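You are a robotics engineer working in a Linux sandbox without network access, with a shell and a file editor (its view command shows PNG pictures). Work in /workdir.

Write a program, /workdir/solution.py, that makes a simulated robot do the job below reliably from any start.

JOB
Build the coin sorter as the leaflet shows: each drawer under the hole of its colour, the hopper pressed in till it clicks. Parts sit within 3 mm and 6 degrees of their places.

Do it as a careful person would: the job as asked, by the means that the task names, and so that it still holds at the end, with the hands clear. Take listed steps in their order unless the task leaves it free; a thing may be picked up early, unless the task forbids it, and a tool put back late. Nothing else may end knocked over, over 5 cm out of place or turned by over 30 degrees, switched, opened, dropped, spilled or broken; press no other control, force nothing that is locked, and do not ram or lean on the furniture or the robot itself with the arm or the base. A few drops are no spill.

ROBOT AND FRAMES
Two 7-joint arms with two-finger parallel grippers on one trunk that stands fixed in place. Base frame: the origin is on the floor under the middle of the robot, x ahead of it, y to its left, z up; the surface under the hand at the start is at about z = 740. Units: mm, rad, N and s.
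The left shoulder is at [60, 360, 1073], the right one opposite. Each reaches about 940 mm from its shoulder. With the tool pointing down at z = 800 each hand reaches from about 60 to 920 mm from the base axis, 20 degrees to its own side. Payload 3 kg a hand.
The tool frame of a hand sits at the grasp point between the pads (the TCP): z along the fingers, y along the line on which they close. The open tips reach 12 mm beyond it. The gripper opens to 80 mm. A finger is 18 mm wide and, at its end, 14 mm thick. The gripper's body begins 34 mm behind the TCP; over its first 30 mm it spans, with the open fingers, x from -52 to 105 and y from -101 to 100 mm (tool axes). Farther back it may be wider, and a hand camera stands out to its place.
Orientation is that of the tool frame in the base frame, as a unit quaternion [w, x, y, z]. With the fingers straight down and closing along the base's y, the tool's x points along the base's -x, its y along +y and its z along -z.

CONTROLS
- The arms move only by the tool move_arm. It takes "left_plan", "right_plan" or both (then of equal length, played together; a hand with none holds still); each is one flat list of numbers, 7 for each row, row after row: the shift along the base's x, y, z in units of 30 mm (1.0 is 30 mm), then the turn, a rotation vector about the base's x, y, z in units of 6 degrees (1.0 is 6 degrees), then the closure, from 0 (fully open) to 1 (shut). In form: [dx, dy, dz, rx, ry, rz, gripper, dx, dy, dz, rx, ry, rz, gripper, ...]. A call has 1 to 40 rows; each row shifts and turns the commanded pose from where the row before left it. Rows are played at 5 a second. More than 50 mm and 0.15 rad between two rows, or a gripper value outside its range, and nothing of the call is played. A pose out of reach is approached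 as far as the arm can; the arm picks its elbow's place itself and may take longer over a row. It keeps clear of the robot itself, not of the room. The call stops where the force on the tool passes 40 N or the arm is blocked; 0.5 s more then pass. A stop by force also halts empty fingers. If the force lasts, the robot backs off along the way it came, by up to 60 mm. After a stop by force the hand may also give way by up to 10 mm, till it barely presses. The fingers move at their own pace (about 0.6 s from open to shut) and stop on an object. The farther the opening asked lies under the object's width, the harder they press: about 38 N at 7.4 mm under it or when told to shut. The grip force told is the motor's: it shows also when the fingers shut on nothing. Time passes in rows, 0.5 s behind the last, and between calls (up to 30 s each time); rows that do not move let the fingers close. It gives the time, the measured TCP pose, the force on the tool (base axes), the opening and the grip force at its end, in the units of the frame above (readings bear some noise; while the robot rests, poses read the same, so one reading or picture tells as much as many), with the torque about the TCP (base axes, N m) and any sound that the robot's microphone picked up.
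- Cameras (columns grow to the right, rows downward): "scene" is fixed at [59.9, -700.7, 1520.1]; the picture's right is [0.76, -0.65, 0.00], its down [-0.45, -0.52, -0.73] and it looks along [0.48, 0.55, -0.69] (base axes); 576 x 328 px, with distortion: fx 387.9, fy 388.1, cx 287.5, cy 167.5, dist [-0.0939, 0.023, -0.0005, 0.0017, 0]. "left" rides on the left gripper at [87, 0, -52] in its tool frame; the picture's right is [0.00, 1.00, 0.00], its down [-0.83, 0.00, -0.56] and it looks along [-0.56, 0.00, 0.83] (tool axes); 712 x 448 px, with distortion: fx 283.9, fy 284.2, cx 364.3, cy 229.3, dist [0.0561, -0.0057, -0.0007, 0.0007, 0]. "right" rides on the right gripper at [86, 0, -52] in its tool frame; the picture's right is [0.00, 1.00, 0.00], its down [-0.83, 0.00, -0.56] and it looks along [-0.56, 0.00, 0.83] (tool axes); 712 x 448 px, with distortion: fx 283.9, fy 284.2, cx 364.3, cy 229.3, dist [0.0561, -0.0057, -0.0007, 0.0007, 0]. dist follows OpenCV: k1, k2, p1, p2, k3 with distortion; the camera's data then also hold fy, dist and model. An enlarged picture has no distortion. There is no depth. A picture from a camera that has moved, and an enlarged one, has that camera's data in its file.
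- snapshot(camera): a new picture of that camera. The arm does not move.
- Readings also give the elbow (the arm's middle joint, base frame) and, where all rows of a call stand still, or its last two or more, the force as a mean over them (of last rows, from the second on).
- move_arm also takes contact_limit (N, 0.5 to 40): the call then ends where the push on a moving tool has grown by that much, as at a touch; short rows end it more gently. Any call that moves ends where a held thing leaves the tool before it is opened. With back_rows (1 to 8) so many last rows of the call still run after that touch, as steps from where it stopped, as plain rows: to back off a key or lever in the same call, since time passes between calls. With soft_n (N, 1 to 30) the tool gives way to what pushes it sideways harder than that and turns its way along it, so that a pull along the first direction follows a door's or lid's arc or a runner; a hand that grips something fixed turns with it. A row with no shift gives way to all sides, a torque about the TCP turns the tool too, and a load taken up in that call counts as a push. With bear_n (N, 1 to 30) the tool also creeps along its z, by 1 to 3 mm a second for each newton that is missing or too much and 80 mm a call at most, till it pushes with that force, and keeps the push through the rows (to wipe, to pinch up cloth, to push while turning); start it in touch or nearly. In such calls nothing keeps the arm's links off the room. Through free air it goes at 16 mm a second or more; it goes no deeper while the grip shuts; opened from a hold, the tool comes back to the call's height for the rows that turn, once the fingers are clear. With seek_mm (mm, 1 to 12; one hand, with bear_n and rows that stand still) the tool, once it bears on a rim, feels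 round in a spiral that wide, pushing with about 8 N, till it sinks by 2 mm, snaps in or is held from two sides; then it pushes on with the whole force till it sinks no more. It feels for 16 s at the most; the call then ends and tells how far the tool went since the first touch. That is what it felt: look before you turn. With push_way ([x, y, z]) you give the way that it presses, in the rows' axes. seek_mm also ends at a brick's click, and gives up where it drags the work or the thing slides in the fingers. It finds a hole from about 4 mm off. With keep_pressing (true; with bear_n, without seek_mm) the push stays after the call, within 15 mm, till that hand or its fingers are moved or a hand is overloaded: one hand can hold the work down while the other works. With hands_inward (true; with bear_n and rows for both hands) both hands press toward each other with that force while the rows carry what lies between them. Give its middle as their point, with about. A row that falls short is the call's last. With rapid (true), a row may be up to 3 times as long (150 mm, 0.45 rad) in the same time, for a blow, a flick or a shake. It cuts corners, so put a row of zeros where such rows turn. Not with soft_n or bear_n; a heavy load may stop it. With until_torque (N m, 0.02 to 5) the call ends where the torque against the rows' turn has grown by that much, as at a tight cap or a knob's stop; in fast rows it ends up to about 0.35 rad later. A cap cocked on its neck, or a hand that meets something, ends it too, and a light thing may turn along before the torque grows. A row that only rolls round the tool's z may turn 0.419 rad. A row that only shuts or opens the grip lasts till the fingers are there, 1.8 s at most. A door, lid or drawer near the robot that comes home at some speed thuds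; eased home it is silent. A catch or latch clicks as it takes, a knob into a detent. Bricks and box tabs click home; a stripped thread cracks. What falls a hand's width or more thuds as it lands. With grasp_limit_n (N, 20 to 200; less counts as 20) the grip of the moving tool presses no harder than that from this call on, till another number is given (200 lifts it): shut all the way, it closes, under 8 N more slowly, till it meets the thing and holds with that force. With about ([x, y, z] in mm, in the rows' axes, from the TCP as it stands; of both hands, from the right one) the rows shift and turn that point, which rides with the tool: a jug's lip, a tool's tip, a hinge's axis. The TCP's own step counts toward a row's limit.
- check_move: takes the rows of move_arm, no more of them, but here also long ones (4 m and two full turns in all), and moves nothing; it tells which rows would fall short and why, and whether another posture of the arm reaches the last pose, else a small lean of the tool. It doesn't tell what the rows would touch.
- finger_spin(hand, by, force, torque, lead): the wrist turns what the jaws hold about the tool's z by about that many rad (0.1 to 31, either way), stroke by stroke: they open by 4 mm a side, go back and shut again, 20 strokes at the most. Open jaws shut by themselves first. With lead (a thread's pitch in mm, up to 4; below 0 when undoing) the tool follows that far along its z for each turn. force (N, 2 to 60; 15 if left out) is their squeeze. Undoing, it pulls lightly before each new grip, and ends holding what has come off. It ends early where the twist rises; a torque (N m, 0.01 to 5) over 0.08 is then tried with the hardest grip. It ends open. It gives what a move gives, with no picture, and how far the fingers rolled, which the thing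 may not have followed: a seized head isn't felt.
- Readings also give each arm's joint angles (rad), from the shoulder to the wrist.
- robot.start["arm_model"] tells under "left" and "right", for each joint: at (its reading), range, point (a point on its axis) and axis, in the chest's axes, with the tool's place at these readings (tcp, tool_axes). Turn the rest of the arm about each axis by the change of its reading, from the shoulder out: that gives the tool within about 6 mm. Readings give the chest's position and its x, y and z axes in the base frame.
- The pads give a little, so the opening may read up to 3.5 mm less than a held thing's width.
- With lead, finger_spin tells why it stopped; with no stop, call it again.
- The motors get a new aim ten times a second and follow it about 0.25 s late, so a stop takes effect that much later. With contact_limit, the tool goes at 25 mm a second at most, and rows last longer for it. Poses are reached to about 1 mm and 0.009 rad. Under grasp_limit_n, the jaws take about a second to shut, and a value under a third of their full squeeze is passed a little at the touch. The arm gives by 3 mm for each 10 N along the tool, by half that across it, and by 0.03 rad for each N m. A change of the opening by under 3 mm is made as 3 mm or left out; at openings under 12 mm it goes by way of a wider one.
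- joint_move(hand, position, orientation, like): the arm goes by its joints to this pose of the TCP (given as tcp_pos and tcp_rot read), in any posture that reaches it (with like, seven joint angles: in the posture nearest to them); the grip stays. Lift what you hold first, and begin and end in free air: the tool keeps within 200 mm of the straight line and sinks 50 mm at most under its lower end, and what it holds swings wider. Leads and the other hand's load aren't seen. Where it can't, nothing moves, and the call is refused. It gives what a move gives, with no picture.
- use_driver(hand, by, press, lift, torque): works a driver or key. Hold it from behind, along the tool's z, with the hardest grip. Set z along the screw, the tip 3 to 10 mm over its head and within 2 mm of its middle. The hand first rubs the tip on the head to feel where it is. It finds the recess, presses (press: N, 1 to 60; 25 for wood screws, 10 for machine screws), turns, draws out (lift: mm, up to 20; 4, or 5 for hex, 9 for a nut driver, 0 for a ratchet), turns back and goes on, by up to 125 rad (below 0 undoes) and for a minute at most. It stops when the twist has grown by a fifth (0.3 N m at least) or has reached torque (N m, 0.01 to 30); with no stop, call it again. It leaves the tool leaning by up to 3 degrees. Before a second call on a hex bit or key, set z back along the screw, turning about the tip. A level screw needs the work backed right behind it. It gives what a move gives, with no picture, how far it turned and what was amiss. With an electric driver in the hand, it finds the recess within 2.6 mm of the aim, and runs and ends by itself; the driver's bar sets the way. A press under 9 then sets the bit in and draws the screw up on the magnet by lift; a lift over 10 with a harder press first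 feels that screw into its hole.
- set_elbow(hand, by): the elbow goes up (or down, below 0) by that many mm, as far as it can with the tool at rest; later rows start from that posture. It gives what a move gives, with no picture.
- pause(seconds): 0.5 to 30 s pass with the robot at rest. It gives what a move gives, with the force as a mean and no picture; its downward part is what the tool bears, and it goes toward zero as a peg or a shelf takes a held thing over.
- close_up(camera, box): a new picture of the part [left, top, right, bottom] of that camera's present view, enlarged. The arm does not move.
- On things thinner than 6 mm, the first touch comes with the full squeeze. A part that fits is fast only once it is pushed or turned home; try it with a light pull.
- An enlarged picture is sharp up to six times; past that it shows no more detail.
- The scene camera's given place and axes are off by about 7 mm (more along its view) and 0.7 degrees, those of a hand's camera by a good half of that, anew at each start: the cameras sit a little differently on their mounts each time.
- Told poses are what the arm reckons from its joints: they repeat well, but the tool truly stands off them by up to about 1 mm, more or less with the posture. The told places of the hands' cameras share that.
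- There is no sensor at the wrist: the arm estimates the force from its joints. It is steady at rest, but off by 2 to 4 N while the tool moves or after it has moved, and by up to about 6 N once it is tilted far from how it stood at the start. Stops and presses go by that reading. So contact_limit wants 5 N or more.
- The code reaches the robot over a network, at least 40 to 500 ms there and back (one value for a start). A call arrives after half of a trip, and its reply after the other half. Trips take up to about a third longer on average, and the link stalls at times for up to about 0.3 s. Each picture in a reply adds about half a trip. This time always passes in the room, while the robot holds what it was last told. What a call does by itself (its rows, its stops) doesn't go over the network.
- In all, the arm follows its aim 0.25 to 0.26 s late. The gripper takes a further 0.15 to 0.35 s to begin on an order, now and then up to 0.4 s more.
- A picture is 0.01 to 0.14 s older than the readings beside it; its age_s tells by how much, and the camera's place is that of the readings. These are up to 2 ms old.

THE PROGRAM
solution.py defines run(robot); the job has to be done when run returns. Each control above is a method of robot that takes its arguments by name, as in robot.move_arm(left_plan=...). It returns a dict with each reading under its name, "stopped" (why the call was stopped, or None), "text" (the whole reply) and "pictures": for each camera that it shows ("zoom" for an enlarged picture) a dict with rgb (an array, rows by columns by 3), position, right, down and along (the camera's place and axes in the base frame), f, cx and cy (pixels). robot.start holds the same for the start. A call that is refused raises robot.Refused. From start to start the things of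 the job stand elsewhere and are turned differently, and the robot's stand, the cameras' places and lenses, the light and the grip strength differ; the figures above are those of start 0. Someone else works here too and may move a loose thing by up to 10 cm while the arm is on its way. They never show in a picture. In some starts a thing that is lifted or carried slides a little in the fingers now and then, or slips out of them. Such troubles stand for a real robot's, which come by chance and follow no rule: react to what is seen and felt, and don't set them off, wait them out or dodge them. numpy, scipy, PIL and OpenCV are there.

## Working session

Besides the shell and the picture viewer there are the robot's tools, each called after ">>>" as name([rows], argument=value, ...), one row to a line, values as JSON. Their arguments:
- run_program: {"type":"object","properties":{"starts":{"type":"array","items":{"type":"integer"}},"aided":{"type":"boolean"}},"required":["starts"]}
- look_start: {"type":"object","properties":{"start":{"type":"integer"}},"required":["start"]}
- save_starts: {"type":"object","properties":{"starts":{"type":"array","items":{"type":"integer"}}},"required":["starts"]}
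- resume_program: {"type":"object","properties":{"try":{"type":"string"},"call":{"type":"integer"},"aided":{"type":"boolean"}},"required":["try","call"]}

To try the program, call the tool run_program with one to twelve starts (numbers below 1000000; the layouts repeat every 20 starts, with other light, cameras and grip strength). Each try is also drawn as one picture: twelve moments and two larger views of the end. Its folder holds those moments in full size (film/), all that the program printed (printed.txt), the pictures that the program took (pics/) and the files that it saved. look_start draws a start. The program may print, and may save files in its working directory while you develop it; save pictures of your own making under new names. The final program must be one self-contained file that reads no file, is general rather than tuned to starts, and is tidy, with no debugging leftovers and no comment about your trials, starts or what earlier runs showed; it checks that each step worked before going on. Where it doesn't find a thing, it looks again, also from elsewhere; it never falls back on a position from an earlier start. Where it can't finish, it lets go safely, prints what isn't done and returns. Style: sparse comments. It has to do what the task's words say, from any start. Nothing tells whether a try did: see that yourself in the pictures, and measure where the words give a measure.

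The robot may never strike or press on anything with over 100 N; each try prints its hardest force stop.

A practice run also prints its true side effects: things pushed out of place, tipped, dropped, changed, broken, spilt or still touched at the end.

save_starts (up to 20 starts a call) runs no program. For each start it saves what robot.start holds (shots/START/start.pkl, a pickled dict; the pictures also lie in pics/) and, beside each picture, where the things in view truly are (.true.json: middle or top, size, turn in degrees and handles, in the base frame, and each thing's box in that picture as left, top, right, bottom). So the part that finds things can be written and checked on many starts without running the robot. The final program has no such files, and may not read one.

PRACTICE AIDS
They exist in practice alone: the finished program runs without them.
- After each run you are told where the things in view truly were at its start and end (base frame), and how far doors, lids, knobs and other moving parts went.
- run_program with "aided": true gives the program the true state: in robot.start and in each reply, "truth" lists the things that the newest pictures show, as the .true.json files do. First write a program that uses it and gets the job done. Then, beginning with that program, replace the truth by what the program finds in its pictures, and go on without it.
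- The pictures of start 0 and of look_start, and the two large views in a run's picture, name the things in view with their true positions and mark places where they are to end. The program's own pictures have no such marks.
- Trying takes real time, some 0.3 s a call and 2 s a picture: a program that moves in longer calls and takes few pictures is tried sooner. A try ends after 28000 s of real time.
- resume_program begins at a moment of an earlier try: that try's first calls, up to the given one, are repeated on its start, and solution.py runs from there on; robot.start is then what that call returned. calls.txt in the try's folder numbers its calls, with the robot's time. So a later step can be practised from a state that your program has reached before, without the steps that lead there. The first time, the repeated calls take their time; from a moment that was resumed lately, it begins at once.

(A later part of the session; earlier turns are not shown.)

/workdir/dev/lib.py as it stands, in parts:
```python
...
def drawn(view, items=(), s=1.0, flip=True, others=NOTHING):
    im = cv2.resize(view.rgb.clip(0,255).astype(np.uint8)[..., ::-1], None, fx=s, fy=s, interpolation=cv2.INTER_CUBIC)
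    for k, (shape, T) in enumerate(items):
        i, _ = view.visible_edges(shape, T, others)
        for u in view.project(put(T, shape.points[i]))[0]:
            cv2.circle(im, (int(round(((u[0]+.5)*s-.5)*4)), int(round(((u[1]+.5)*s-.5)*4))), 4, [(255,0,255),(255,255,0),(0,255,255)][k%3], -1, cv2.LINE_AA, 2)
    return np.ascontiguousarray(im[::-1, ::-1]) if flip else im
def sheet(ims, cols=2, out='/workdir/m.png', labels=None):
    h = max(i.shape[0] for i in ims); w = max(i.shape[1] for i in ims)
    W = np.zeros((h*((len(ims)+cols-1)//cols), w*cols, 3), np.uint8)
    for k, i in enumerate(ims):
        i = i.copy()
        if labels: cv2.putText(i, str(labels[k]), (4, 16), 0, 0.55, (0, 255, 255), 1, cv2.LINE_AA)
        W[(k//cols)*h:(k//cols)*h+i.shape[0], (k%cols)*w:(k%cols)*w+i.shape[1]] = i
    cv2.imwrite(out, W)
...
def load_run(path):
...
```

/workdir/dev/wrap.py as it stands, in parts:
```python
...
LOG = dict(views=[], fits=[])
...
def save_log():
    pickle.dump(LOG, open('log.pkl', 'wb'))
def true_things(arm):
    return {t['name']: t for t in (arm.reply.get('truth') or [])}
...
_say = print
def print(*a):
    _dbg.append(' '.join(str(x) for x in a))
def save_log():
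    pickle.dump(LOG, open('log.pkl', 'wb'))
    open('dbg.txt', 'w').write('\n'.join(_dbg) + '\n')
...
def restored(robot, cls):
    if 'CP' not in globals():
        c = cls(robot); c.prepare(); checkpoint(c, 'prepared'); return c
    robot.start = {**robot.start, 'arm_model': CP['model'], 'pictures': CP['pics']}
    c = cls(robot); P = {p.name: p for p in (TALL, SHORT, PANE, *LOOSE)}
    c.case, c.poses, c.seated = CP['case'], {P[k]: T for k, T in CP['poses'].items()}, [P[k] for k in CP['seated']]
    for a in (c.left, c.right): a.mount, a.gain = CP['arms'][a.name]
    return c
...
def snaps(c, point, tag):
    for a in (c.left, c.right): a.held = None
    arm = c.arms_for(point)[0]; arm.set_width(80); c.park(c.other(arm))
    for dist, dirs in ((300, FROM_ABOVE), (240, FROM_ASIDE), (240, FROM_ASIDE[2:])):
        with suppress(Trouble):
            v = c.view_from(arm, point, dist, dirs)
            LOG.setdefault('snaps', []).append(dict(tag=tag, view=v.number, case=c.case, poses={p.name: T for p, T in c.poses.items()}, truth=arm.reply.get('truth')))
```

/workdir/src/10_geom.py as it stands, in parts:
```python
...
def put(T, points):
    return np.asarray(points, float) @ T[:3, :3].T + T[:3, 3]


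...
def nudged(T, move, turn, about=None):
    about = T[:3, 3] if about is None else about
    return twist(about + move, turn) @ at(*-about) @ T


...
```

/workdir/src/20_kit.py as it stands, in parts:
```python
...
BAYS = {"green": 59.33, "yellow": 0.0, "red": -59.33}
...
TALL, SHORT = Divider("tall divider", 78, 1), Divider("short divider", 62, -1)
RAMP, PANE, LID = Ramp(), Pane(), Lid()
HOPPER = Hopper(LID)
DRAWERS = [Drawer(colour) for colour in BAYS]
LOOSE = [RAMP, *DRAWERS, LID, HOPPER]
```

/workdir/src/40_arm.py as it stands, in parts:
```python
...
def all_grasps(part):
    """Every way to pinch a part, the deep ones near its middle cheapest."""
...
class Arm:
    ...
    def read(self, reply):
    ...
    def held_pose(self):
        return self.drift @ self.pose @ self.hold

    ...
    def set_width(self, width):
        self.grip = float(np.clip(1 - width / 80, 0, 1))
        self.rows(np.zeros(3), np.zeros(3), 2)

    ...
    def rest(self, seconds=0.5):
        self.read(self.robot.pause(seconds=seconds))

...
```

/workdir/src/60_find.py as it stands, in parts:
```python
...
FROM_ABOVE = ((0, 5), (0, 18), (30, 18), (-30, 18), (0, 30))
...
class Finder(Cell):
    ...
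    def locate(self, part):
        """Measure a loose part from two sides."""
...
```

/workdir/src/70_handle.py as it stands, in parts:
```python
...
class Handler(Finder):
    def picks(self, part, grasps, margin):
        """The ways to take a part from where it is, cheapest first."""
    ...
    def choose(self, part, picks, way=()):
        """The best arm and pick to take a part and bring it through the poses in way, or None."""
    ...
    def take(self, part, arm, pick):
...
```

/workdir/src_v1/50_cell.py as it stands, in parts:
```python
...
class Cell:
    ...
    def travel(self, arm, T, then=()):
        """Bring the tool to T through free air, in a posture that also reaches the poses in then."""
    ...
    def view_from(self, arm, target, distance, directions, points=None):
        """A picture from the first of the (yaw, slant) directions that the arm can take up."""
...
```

>>> run_program(starts=[6,5])

```text
start 6: the program ran to its end; ended at 217 s after 139 calls; force stops 0; side effects: none; picture: runs/025_start6/film.png
truly, at the start (base frame, mm): tall divider middle [793.0, 66.0, 792.0], turned -90.0 degrees; short divider middle [708.0, 66.0, 784.0], turned -90.0 degrees; coin ramp middle [665.0, 150.0, 760.0], turned 93.0 degrees; front pane middle [813.0, -361.0, 786.0], turned -90.0 degrees; yellow coin drawer middle [584.0, -19.0, 761.0], turned -90.0 degrees; red coin drawer middle [584.0, -99.0, 761.0], turned -90.0 degrees; green coin drawer middle [584.0, -179.0, 761.0], turned -90.0 degrees; sorter lid middle [751.0, -382.0, 780.0], turned 80.0 degrees; coin hopper middle [542.0, -307.0, 762.0], turned 48.0 degrees; sorter case middle [747.0, -99.0, 806.0], turned -90.0 degrees; sorter kit board middle [688.0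, -99.0, 753.0], turned -90.0 degrees
truly, at the end (base frame, mm): tall divider middle [760.0, -70.0, 791.0], turned 0.0 degrees; short divider middle [742.0, -160.0, 759.0], turned 89.0 degrees; coin ramp middle [665.0, 150.0, 760.0], turned 93.0 degrees; front pane middle [813.0, -361.0, 786.0], turned -90.0 degrees; yellow coin drawer middle [584.0, -19.0, 761.0], turned -90.0 degrees; red coin drawer middle [584.0, -99.0, 761.0], turned -90.0 degrees; green coin drawer middle [584.0, -179.0, 761.0], turned -90.0 degrees; sorter lid middle [751.0, -382.0, 780.0], turned 80.0 degrees; coin hopper middle [542.0, -307.0, 762.0], turned 48.0 degrees; sorter case middle [747.0, -99.0, 806.0], turned -90.0 degrees; sorter kit board middle [688.0, -99.0, 753.0], turned -90.0 degrees; sorter leaflet middle [971.0, -60.0, 873.0], turned -93.0 degrees
DROP

start 5: the program ran to its end; ended at 254 s after 184 calls; force stops 0; side effects: none; picture: runs/025_start5/film.png
truly, at the start (base frame, mm): tall divider middle [593.0, 66.0, 792.0], turned -90.0 degrees; short divider middle [508.0, 66.0, 784.0], turned -90.0 degrees; coin ramp middle [342.0, 157.0, 754.0], turned 80.0 degrees; front pane middle [613.0, -361.0, 786.0], turned -90.0 degrees; yellow coin drawer middle [440.0, -9.0, 761.0], turned 111.0 degrees; red coin drawer middle [384.0, -99.0, 761.0], turned -90.0 degrees; green coin drawer middle [369.0, -182.0, 761.0], turned -174.0 degrees; sorter lid middle [503.0, -361.0, 782.0], turned -90.0 degrees; coin hopper middle [358.0, -275.0, 762.0], turned 78.0 degrees; sorter leaflet middle [778.0, -33.0, 873.0], turned -87.0 degrees; sorter case middle [547.0, -99.0, 806.0], turned -90.0 degrees; sorter kit board middle [488.0,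 -99.0, 753.0], turned -90.0 degrees
truly, at the end (base frame, mm): tall divider middle [559.0, -70.0, 791.0], turned 0.0 degrees; short divider middle [560.0, -129.0, 783.0], turned 0.0 degrees; coin ramp middle [341.0, 156.0, 754.0], turned 79.0 degrees; front pane middle [613.0, -361.0, 786.0], turned -90.0 degrees; yellow coin drawer middle [440.0, -9.0, 761.0], turned 111.0 degrees; red coin drawer middle [384.0, -99.0, 761.0], turned -90.0 degrees; green coin drawer middle [369.0, -182.0, 761.0], turned -174.0 degrees; sorter lid middle [503.0, -361.0, 782.0], turned -90.0 degrees; coin hopper middle [358.0, -275.0, 762.0], turned 78.0 degrees; sorter kit board middle [488.0, -99.0, 753.0], turned -90.0 degrees; sorter case middle [547.0, -99.0, 806.0], turned -90.0 degrees
DROP
```

```bash
cd /workdir && ls src runs | tail -14 && ./dbg 025_start6 14; echo; ./dbg 025_start5 14; tail -12 runs/025_start6/calls.txt | cut -c1-160
```

```text
024_start5
024_start6
025_start5
025_start6

src:
10_geom.py
20_kit.py
30_vision.py
40_arm.py
50_cell.py
60_find.py
70_handle.py
80_build.py
t86 recheck tall divider True 0.98 v 14
t97 recheck tall divider True 1.0 v 15
t99 grip tall divider left True 3.6 [-19 0 -17 -95 0 153.] [0 0 50.] 
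t119 gauge tall divider 2 off [-8.3 0.2 123.4 -0.1 0.2 -0.1] dr [-0.3 0.1 -0.2] hold [-0.1 0.5 0.] sc 0.91 v 18
t130 gauge tall divider 2 off [-0.5 -1.3 65.4 0 0.2 0.2] dr [-0.5 0 -0.] hold [-0.1 0.5 0.] sc 0.85 v 20
t142 ! left stopped in row 28 (left hand) F [0.3 -0.1 1.3] [740.3 -69.5 818.2]
t144 gauge tall divider 2 off [-0.4 0.2 -0.5 -0.2 -0.1 0.1] dr [-0.7 0.4 0.4] hold [-0.1 0.5 0.] sc 0.73 v 22
t160 INSPECT tall divider True 0.91 [-0.4 -0.3 -0.5 0.1 -0.3 -0.] v 23
t168 recheck short divider True 0.97 v 24
t177 recheck short divider True 0.98 v 25
t178 grip short divider left True 3.6 [-19 0 -17 -95 0 153.] [0 0 50.] 
t197 ! left stopped in row 5 (left hand): the held thing left the tool; the commanded pose is now the measured one {'heard': 'thud'} [-2.3 -0.9 0.9] [732.2 -128.6 951.]
t197 DROP short divider [4.83 -29.54 210.88]

t140 INSPECT tall divider True 0.85 [-0.3 -0.1 -0.4 0.1 -0.4 -0.2] v 23
t148 recheck short divider True 0.98 v 24
t158 recheck short divider True 0.98 v 25
t159 grip short divider left True 3.7 [-19 0 -17 -95 0 153.] [0 0 50.] 
t178 gauge short divider 2 off [-8.1 0.8 124.7 0.2 0 0.1] dr [-0.2 0.6 0.1] hold [-0.5 0.4 -0.2] sc 0.83 v 28
t187 gauge short divider 2 off [-0.5 0.1 49.9 0.2 0 0.2] dr [-0.3 0.5 0.4] hold [-0.5 0.4 -0.1] sc 0.76 v 30
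t198 gauge short divider 2 off [0.1 0 -0.2 -0.2 0.1 0.1] dr [0.1 0.7 0.5] hold [-0.5 0.4 -0.1] sc 0.77 v 32
t212 INSPECT short divider True 0.88 [-0.3 -0.2 -0.1 0 -0.6 0.2] v 33
located ramp [-204 256.7 -11.2 0.4 0.3 79.7] 0.85 v 36
t230 recheck ramp True 0.98 v 37
t237 recheck ramp True 0.97 v 38
t239 grip ramp left True 2.0 [-52 -17 17 0 0 0.] [0 0 50.] 
t240 ! left stopped in row 3 (left hand): the held thing left the tool; the commanded pose is now the measured one [0 -0.1 0.1] [349.1 103.3 786.1]
t240 DROP ramp [-204.65 256.45 11.31]
125 198.2 s move_arm
126 199.3 s move_arm
127 204.8 s move_arm
128 208.6 s joint_move
129 209.8 s pause
130 210.0 s close_up
131 212.3 s move_arm
132 213.5 s pause
133 213.7 s close_up
134 215.6 s move_arm
135 216.8 s pause
136 216.9 s close_up
```

```bash
cd /workdir && cat > /tmp/a.py <<'E'
exec(open('/workdir/dev/lib.py').read())
log,V=load_run('runs/025_start6')
sheet([drawn(V[s['view']]) for s in log['snaps']][:2],2)
E
python3 /tmp/a.py; awk '$2>176 && $2<199' runs/025_start6/calls.txt | tr '\n' ';'
```

```text
113 176.6 s pause;114 176.8 s close_up;115 178.5 s move_arm;116 179.8 s move_arm;117 180.7 s move_arm;118 184.8 s move_arm;119 186.0 s pause;120 186.2 s close_up;121 187.9 s move_arm;122 191.6 s joint_move;123 195.4 s joint_move;124 197.1 s move_arm;125 198.2 s move_arm;
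```

View /workdir/m.png

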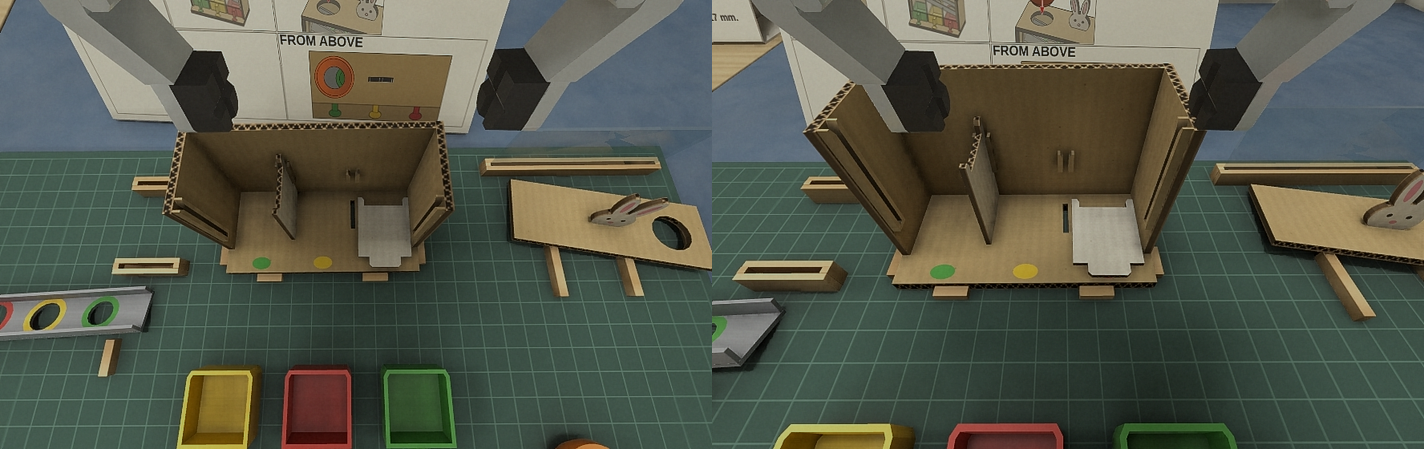

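```bash
cd /workdir && cat > dev/t4.py <<'E'
TN={'ramp':'coin ramp','lid':'sorter lid','hopper':'coin hopper','pane':'front pane','tall divider':'tall divider','short divider':'short divider',**{c+' drawer':c+' coin drawer' for c in BAYS}}
def run(robot):
    rng = np.random.default_rng(int(robot.start['pictures']['scene']['rgb'].sum()))
    try:
        c = restored(robot, Builder)
        spots = {TALL: (10, 260), SHORT: (0, -30), PANE: (-60, -170) if rng.random() < 0.6 else (-5, 0)}
        for part in (TALL, SHORT, PANE, RAMP, *DRAWERS[:2], HOPPER, LID):
            arm = None
            try:
                if part in LOOSE: c.locate(part)
                T = c.poses[part]
                plan = c.choose(part, c.picks(part, part.grasps, 2.5)) or c.choose(part, c.picks(part, all_grasps(part), 1.0))
                if not plan or not c.take(part, *plan): continue
                arm = plan[0]
                p = put(c.case, (*spots[part], 0)) if part in spots else T[:3, 3]
                goal = nudged(arm.pose, np.r_[(p - T[:3, 3])[:2] + rng.uniform(-8, 8, 2), 0] + (0, 0, rng.uniform(65, 110)), rng.uniform(-1, 1, 3) * (15, 15, 35))
                c.travel(arm, goal)
                p = arm.held_pose()[:3, 3]; arm.held = None
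                arm.set_width(80); arm.rest(1.0)
            except Slipped as e:
                arm = e.args[0]; p = arm.held_pose()[:3, 3]; arm.held = None; print('real slip')
            except Trouble as e:
                print(part.name, e)
                if arm is None: continue
                p = arm.held_pose()[:3, 3]; arm.held = None; arm.set_width(80)
            lost = np.r_[p[:2], 760]
            try:
                v = c.view_from(arm, lost, 330, FROM_ABOVE)
                t = true_things(arm).get(TN[part.name]); print(part.name, t)
                LOG.setdefault('first', {})[part.name] = v.number, p
                if t: snaps(c, np.array(t['centre']), part.name)
            except Trouble as e: print(e)
    except Exception:
        print(traceback.format_exc()[-900:]); _say(traceback.format_exc()[-200:])
    finally:
        save_log()
E
./mk dev/t4.py
```

```text
(no output)
```

>>> run_program(starts=[22,28,36,31], aided=true)

```text
start 22: the program ran to its end; ended at 439 s after 353 calls; force stops 0; side effects: none; picture: runs/026_start22/film.png
truly, at the start (base frame, mm): tall divider middle [693.0, 116.0, 792.0], turned -90.0 degrees; short divider middle [608.0, 116.0, 784.0], turned -90.0 degrees; coin ramp middle [567.0, 277.0, 754.0], turned -61.0 degrees; front pane middle [713.0, -311.0, 786.0], turned -90.0 degrees; yellow coin drawer middle [484.0, 31.0, 761.0], turned -90.0 degrees; red coin drawer middle [484.0, -49.0, 761.0], turned -90.0 degrees; green coin drawer middle [444.0, -176.0, 761.0], turned 58.0 degrees; sorter lid middle [603.0, -311.0, 782.0], turned -90.0 degrees; coin hopper middle [464.0, -275.0, 762.0], turned -5.0 degrees; sorter case middle [647.0, -49.0, 806.0], turned -90.0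 degrees; sorter kit board middle [588.0, -49.0, 753.0], turned -90.0 degrees
truly, at the end (base frame, mm): tall divider middle [646.0, 185.0, 749.0], turned -73.0 degrees; short divider middle [607.0, -71.0, 759.0], turned -119.0 degrees; coin ramp middle [572.0, 271.0, 756.0], turned -58.0 degrees; front pane middle [619.0, -188.0, 754.0], turned -35.0 degrees; yellow coin drawer middle [485.0, 36.0, 761.0], turned -77.0 degrees; red coin drawer middle [484.0, -49.0, 761.0], turned -90.0 degrees; green coin drawer middle [436.0, -206.0, 761.0], turned 29.0 degrees; sorter lid middle [609.0, -318.0, 782.0], turned -104.0 degrees; coin hopper middle [478.0, -287.0, 762.0], turned 1.0 degrees; sorter case middle [647.0, -49.0, 806.0], turned -90.0 degrees; sorter kit board middle [588.0, -49.0, 753.0], turned -90.0 degrees; sorter leaflet middle [923.0, -84.0, 873.0], turned -84.0 degrees

start 28: the program ran to its end; ended at 519 s after 329 calls; force stops 0; side effects: none; picture: runs/026_start28/film.png
truly, at the start (base frame, mm): tall divider middle [693.0, 166.0, 792.0], turned -90.0 degrees; short divider middle [608.0, 166.0, 784.0], turned -90.0 degrees; coin ramp middle [652.0, 293.0, 754.0], turned -104.0 degrees; front pane middle [713.0, -261.0, 786.0], turned -90.0 degrees; yellow coin drawer middle [548.0, 115.0, 761.0], turned 17.0 degrees; red coin drawer middle [484.0, 1.0, 761.0], turned -90.0 degrees; green coin drawer middle [500.0, -89.0, 761.0], turned -54.0 degrees; sorter lid middle [604.0, -261.0, 782.0], turned -90.0 degrees; coin hopper middle [462.0, -269.0, 762.0], turned -96.0 degrees; sorter case middle [647.0, 1.0, 806.0], turned -90.0 degrees; sorter kit board middle [588.0, 1.0, 753.0], turned -90.0 degrees
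truly, at the end (base frame, mm): tall divider middle [689.0, 280.0, 760.0], turned -94.0 degrees; short divider middle [658.0, -10.0, 785.0], turned -90.0 degrees; coin ramp middle [654.0, 293.0, 754.0], turned -105.0 degrees; front pane middle [675.0, -260.0, 757.0], turned -90.0 degrees; yellow coin drawer middle [557.0, 119.0, 761.0], turned 38.0 degrees; red coin drawer middle [485.0, 1.0, 761.0], turned -90.0 degrees; green coin drawer middle [489.0, -82.0, 761.0], turned -22.0 degrees; sorter lid middle [604.0, -255.0, 784.0], turned -58.0 degrees; coin hopper middle [490.0, -265.0, 762.0], turned -97.0 degrees; sorter case middle [647.0, 1.0, 806.0], turned -90.0 degrees; sorter kit board middle [588.0, 1.0, 753.0], turned -90.0 degrees

start 36: the program ran to its end; ended at 450 s after 353 calls; force stops 0; side effects: none; picture: runs/026_start36/film.png
truly, at the start (base frame, mm): tall divider middle [643.0, 16.0, 792.0], turned -90.0 degrees; short divider middle [558.0, 16.0, 784.0], turned -90.0 degrees; coin ramp middle [529.0, 104.0, 754.0], turned -19.0 degrees; front pane middle [663.0, -411.0, 786.0], turned -90.0 degrees; yellow coin drawer middle [489.0, -19.0, 761.0], turned 49.0 degrees; red coin drawer middle [458.0, -154.0, 761.0], turned 179.0 degrees; green coin drawer middle [379.0, -257.0, 761.0], turned 164.0 degrees; sorter lid middle [554.0, -411.0, 782.0], turned -90.0 degrees; coin hopper middle [477.0, -358.0, 762.0], turned 90.0 degrees; sorter case middle [597.0, -149.0, 806.0], turned -90.0 degrees; sorter kit board middle [538.0, -149.0, 753.0], turned -90.0 degrees; sorter leaflet middle [832.0, -98.0, 873.0], turned -90.0 degrees
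truly, at the end (base frame, mm): tall divider middle [641.0, 170.0, 749.0], turned -14.0 degrees; short divider middle [605.0, -155.0, 783.0], turned -84.0 degrees; coin ramp middle [530.0, 105.0, 760.0], turned -35.0 degrees; front pane middle [519.0, -268.0, 748.0], turned -67.0 degrees; yellow coin drawer middle [494.0, -22.0, 761.0], turned 68.0 degrees; red coin drawer middle [458.0, -153.0, 761.0], turned 179.0 degrees; green coin drawer middle [399.0, -260.0, 761.0], turned 153.0 degrees; sorter lid middle [547.0, -407.0, 782.0], turned -98.0 degrees; coin hopper middle [478.0, -349.0, 762.0], turned 102.0 degrees; sorter case middle [597.0, -149.0, 806.0], turned -90.0 degrees; sorter kit board middle [538.0, -149.0, 753.0], turned -90.0 degrees; sorter leaflet middle [832.0, -98.0, 873.0], turned -90.0 degrees

start 31: the program ran to its end; ended at 502 s after 347 calls; force stops 0; side effects: none; picture: runs/026_start31/film.png
truly, at the start (base frame, mm): tall divider middle [693.0, 166.0, 792.0], turned -90.0 degrees; short divider middle [608.0, 166.0, 784.0], turned -90.0 degrees; coin ramp middle [517.0, 209.0, 763.0], turned 92.0 degrees; front pane middle [713.0, -261.0, 786.0], turned -90.0 degrees; yellow coin drawer middle [484.0, 81.0, 761.0], turned -90.0 degrees; red coin drawer middle [484.0, 1.0, 761.0], turned -90.0 degrees; green coin drawer middle [531.0, -107.0, 761.0], turned -114.0 degrees; sorter lid middle [614.0, -280.0, 782.0], turned 94.0 degrees; coin hopper middle [468.0, -240.0, 762.0], turned -142.0 degrees; sorter case middle [647.0, 1.0, 806.0], turned -90.0 degrees; sorter kit board middle [588.0, 1.0, 753.0], turned -90.0 degrees
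truly, at the end (base frame, mm): tall divider middle [703.0, 298.0, 749.0], turned -55.0 degrees; short divider middle [659.0, 0.0, 787.0], turned -79.0 degrees; coin ramp middle [492.0, 195.0, 759.0], turned 92.0 degrees; front pane middle [631.0, -198.0, 758.0], turned -60.0 degrees; yellow coin drawer middle [444.0, 83.0, 761.0], turned -79.0 degrees; red coin drawer middle [484.0, 1.0, 761.0], turned -90.0 degrees; green coin drawer middle [476.0, -78.0, 761.0], turned -103.0 degrees; sorter lid middle [601.0, -280.0, 786.0], turned 107.0 degrees; coin hopper middle [477.0, -218.0, 762.0], turned -133.0 degrees; sorter case middle [647.0, 1.0, 806.0], turned -90.0 degrees; sorter kit board middle [588.0, 1.0, 753.0], turned -90.0 degrees
```

```bash
cd /workdir && for s in 22 28 36 31; do grep -E "centre|None|slip|way|left the" runs/026_start$s/dbg.txt | sed -E "s/\{'name.*'centre'/c/; s/'size.*'yaw'/yaw/; s/, 'foot.*//" | cut -c1-90 | tr '\n' ';'; echo; done; cat > /tmp/a.py <<'E'
exec(open('/workdir/dev/lib.py').read())
ims=[];lab=[]
for name in ('pane','short divider','tall divider'):
  for s in (22,28,36,31):
    log,V=load_run(f'runs/026_start{s}')
    k=[x['view'] for x in log['snaps'] if x['tag']==name]
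    if k: ims.append(drawn(V[k[1]])[70:380,156:556]); lab.append(f'{s} {name}')
sheet(ims,4,labels=lab)
E
python3 /tmp/a.py
```

```text
t91   ! left None {'heard': 'thud'} [-0.7 -2.3 -0.5] [660.7 229.9 943.2];tall divider c: [641.0, 185.0, 756.0], yaw: -72.0, 'tilt': 82;t134   ! left None {'heard': 'thud'} [-0.7 -3.   0.3] [653.  -61.1 938.1];short divider c: [607.0, -71.0, 759.0], yaw: -119.0, 'tilt': 90;pane c: [614.0, -191.0, 761.0], yaw: -54.0, 'tilt': 91;t229   ! left None {'heard': 'thud'} [ 0.4 -2.  -0.7] [535.6 305.9 925.9];ramp c: [572.0, 271.0, 756.0], yaw: -58.0, 'tilt': 2;t276   ! right None {'heard': 'thud'} [-0.1 -0.8 -2.4] [ 476.1 -196.1  921.5];green drawer c: [436.0, -206.0, 761.0], yaw: 29.0, 'tilt': 0;yellow drawer c: [485.0, 36.0, 761.0], yaw: -77.0, 'tilt': 0;t378   ! right None {'heard': 'thud'} [0.2 0.1 1.9] [ 470.  -269.4  903.5];hopper c: [478.0, -287.0, 762.0], yaw: 1.0, 'tilt': 0;lid c: [609.0, -318.0, 782.0], yaw: -104.0, 'tilt': 0;
t110   ! left None {'heard': 'thud'} [-1.8 -0.3  3.4] [658.1 279.8 939.8];tall divider c: [690.0, 280.0, 759.0], yaw: -93.0, 'tilt': 102;t160   ! left None {'heard': 'thud'} [-3.6  2.3  0.8] [645.8  -6.  930. ];short divider c: [658.0, -10.0, 785.0], yaw: -90.0, 'tilt': 51;pane the right arm has no clear way;pane c: [674.0, -260.0, 764.0], yaw: -90.0, 'tilt': 90;t313   ! right None {'heard': 'thud'} [2.5 0.6 2. ] [ 478.8 -113.   893.8];green drawer c: [489.0, -82.0, 761.0], yaw: -22.0, 'tilt': 0;t381   ! left None {'heard': 'thud'} [-0.3  1.2  3. ] [550.4 123.8 926.6];yellow drawer c: [557.0, 119.0, 761.0], yaw: 38.0, 'tilt': 0;hopper the right arm has no clear way;hopper c: [490.0, -265.0, 762.0], yaw: -97.0, 'tilt': 0;t501   ! right None {'heard': 'thud'} [ 0.9 -1.1  0.6] [ 606.5 -263.8  935.9];lid c: [604.0, -255.0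, 784.0], yaw: -58.0, 'tilt': 5;
t93   ! left None {'heard': 'thud'} [-1.7 -3.1  0. ] [609.7 129.8 978.8];tall divider c: [641.0, 170.0, 749.0], yaw: -14.0, 'tilt': 90;t133   ! left None {'heard': 'thud'} [-1.6 -2.6  1.2] [ 588.5 -158.8  936.8];short divider c: [605.0, -155.0, 783.0], yaw: -84.0, 'tilt': 51;t177   ! right None {'heard': 'thud'} [-0.4  0.1  1.8] [ 529.5 -315.8  965.6];pane c: [521.0, -269.0, 756.0], yaw: -74.0, 'tilt': 90;ramp c: [530.0, 105.0, 760.0], yaw: -35.0, 'tilt': 5;t276   ! right None {'heard': 'thud'} [-1.3  1.4 -2.5] [ 386.6 -227.6  904.7];green drawer c: [399.0, -260.0, 761.0], yaw: 153.0, 'tilt': 0;t325   ! left None {'heard': 'thud'} [-0.7 -0.6  0.2] [498.3 -23.4 893.3];yellow drawer c: [494.0, -22.0, 761.0], yaw: 68.0, 'tilt': 0;hopper c: [480.0, -348.0, 762.0], yaw: 103.0, 'tilt': 0;lid c: [547.0, -407.0, 782.0], yaw: -98.0, 'tilt': 0;
t99   ! left None {'heard': 'thud'} [ 1.6 -0.5 -0.7] [660.  280.7 942.9];tall divider c: [703.0, 298.0, 749.0], yaw: -55.0, 'tilt': 90;t144   ! left None {'heard': 'thud'} [ 1.   0.5 -0.9] [648.8  -3.6 935.5];short divider c: [660.0, 0.0, 788.0], yaw: -80.0, 'tilt': 49;t196   ! right None {'heard': 'thud'} [-2.2  0.3 -0.2] [ 592.7 -173.8  949.8];pane c: [631.0, -191.0, 762.0], yaw: -61.0, 'tilt': 92;ramp c: [504.0, 193.0, 769.0], yaw: 98.0, 'tilt': 9;green drawer c: [523.0, -106.0, 761.0], yaw: -125.0, 'tilt': 0;t373   ! left None {'heard': 'thud'} [-0.8  0.   1.2] [405.9  79.9 869.3];yellow drawer c: [444.0, 83.0, 761.0], yaw: -79.0, 'tilt': 0;t428   ! right None {'heard': 'thud'} [-1.9 -0.1 -0.2] [ 469.4 -238.1  903.5];hopper c: [477.0, -218.0, 762.0], yaw: -133.0, 'tilt': 0;t484   ! right None {'heard': 'thud'} [-1.7 -0.4  0.3] [ 603.6 -282.7  913.5];lid c: [601.0, -280.0, 786.0], yaw: 107.0, 'tilt': 4;
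```

View /workdir/m.png

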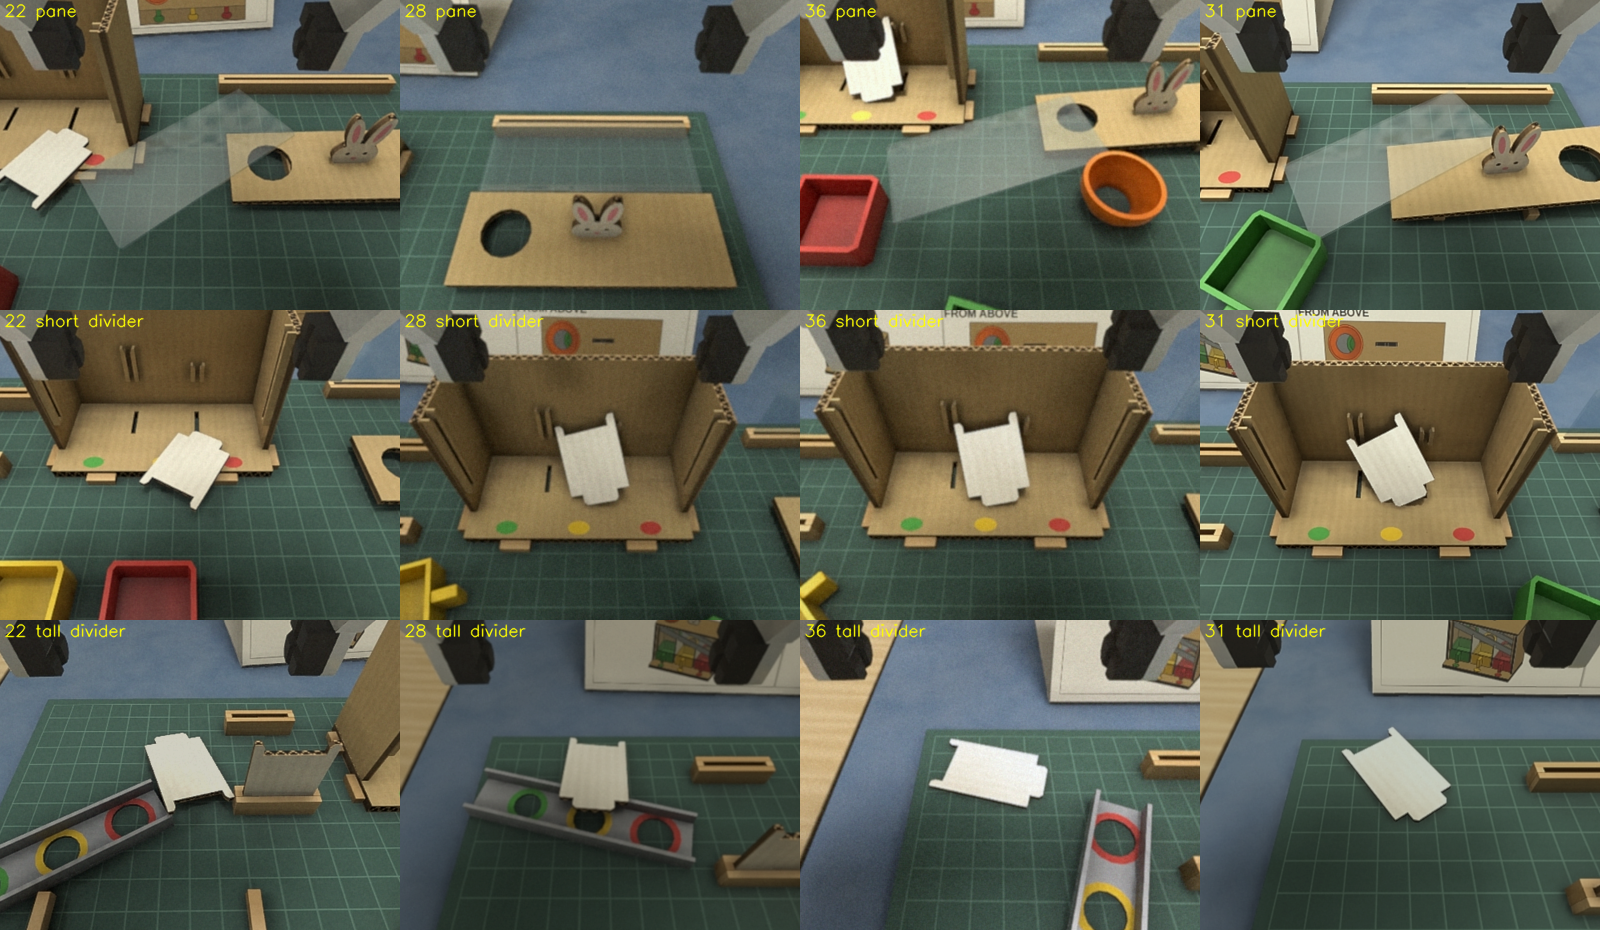

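```bash
cd /workdir && cat > /tmp/a.py <<'E'
exec(open('/workdir/dev/lib.py').read())
def pale(rgb):
    h, s, v = cv2.split(cv2.cvtColor(cv2.GaussianBlur(rgb, (0, 0), 1.0) / 255, cv2.COLOR_RGB2HSV))
    usual = np.full_like(s, 0.3); out=[]
    for low, high in ((10, 60), (120, 185), (195, 240)):
        ground = (h > low) & (h < high)
        usual[ground] = u = np.median(np.r_[s[ground & (s > 0.2)], 0.3]); out.append(round(float(u),2))
    print(out,end=' ')
    return cv2.medianBlur((s / usual).astype(np.float32), 5)
ims=[];lab=[]
for name in ('pane','short divider','tall divider'):
  for s in (22,28,36,31):
    log,V=load_run(f'runs/026_start{s}')
    k=[x['view'] for x in log['snaps'] if x['tag']==name]
    r=pale(V[k[1]].rgb)[::-1,::-1][70:380,156:556]
    im=np.zeros((*r.shape,3),np.uint8); im[r<0.85]=(90,0,0); im[r<0.72]=(0,160,0); im[r<0.6]=(255,255,255)
    ims.append(cv2.resize(im,None,fx=.7,fy=.7)); lab.append(f'{s} {name}')
sheet(ims,4,labels=lab)
E
python3 /tmp/a.py
```

```text
[0.46, 0.24, 0.25] [0.45, 0.25, 0.25] [0.47, 0.23, 0.23] [0.43, 0.24, 0.26] [0.47, 0.24, 0.24] [0.47, 0.25, 0.26] [0.48, 0.23, 0.24] [0.44, 0.24, 0.26] [0.41, 0.24, 0.25] [0.4, 0.24, 0.23] [0.36, 0.23, 0.25] [0.36, 0.24, 0.23] 
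```

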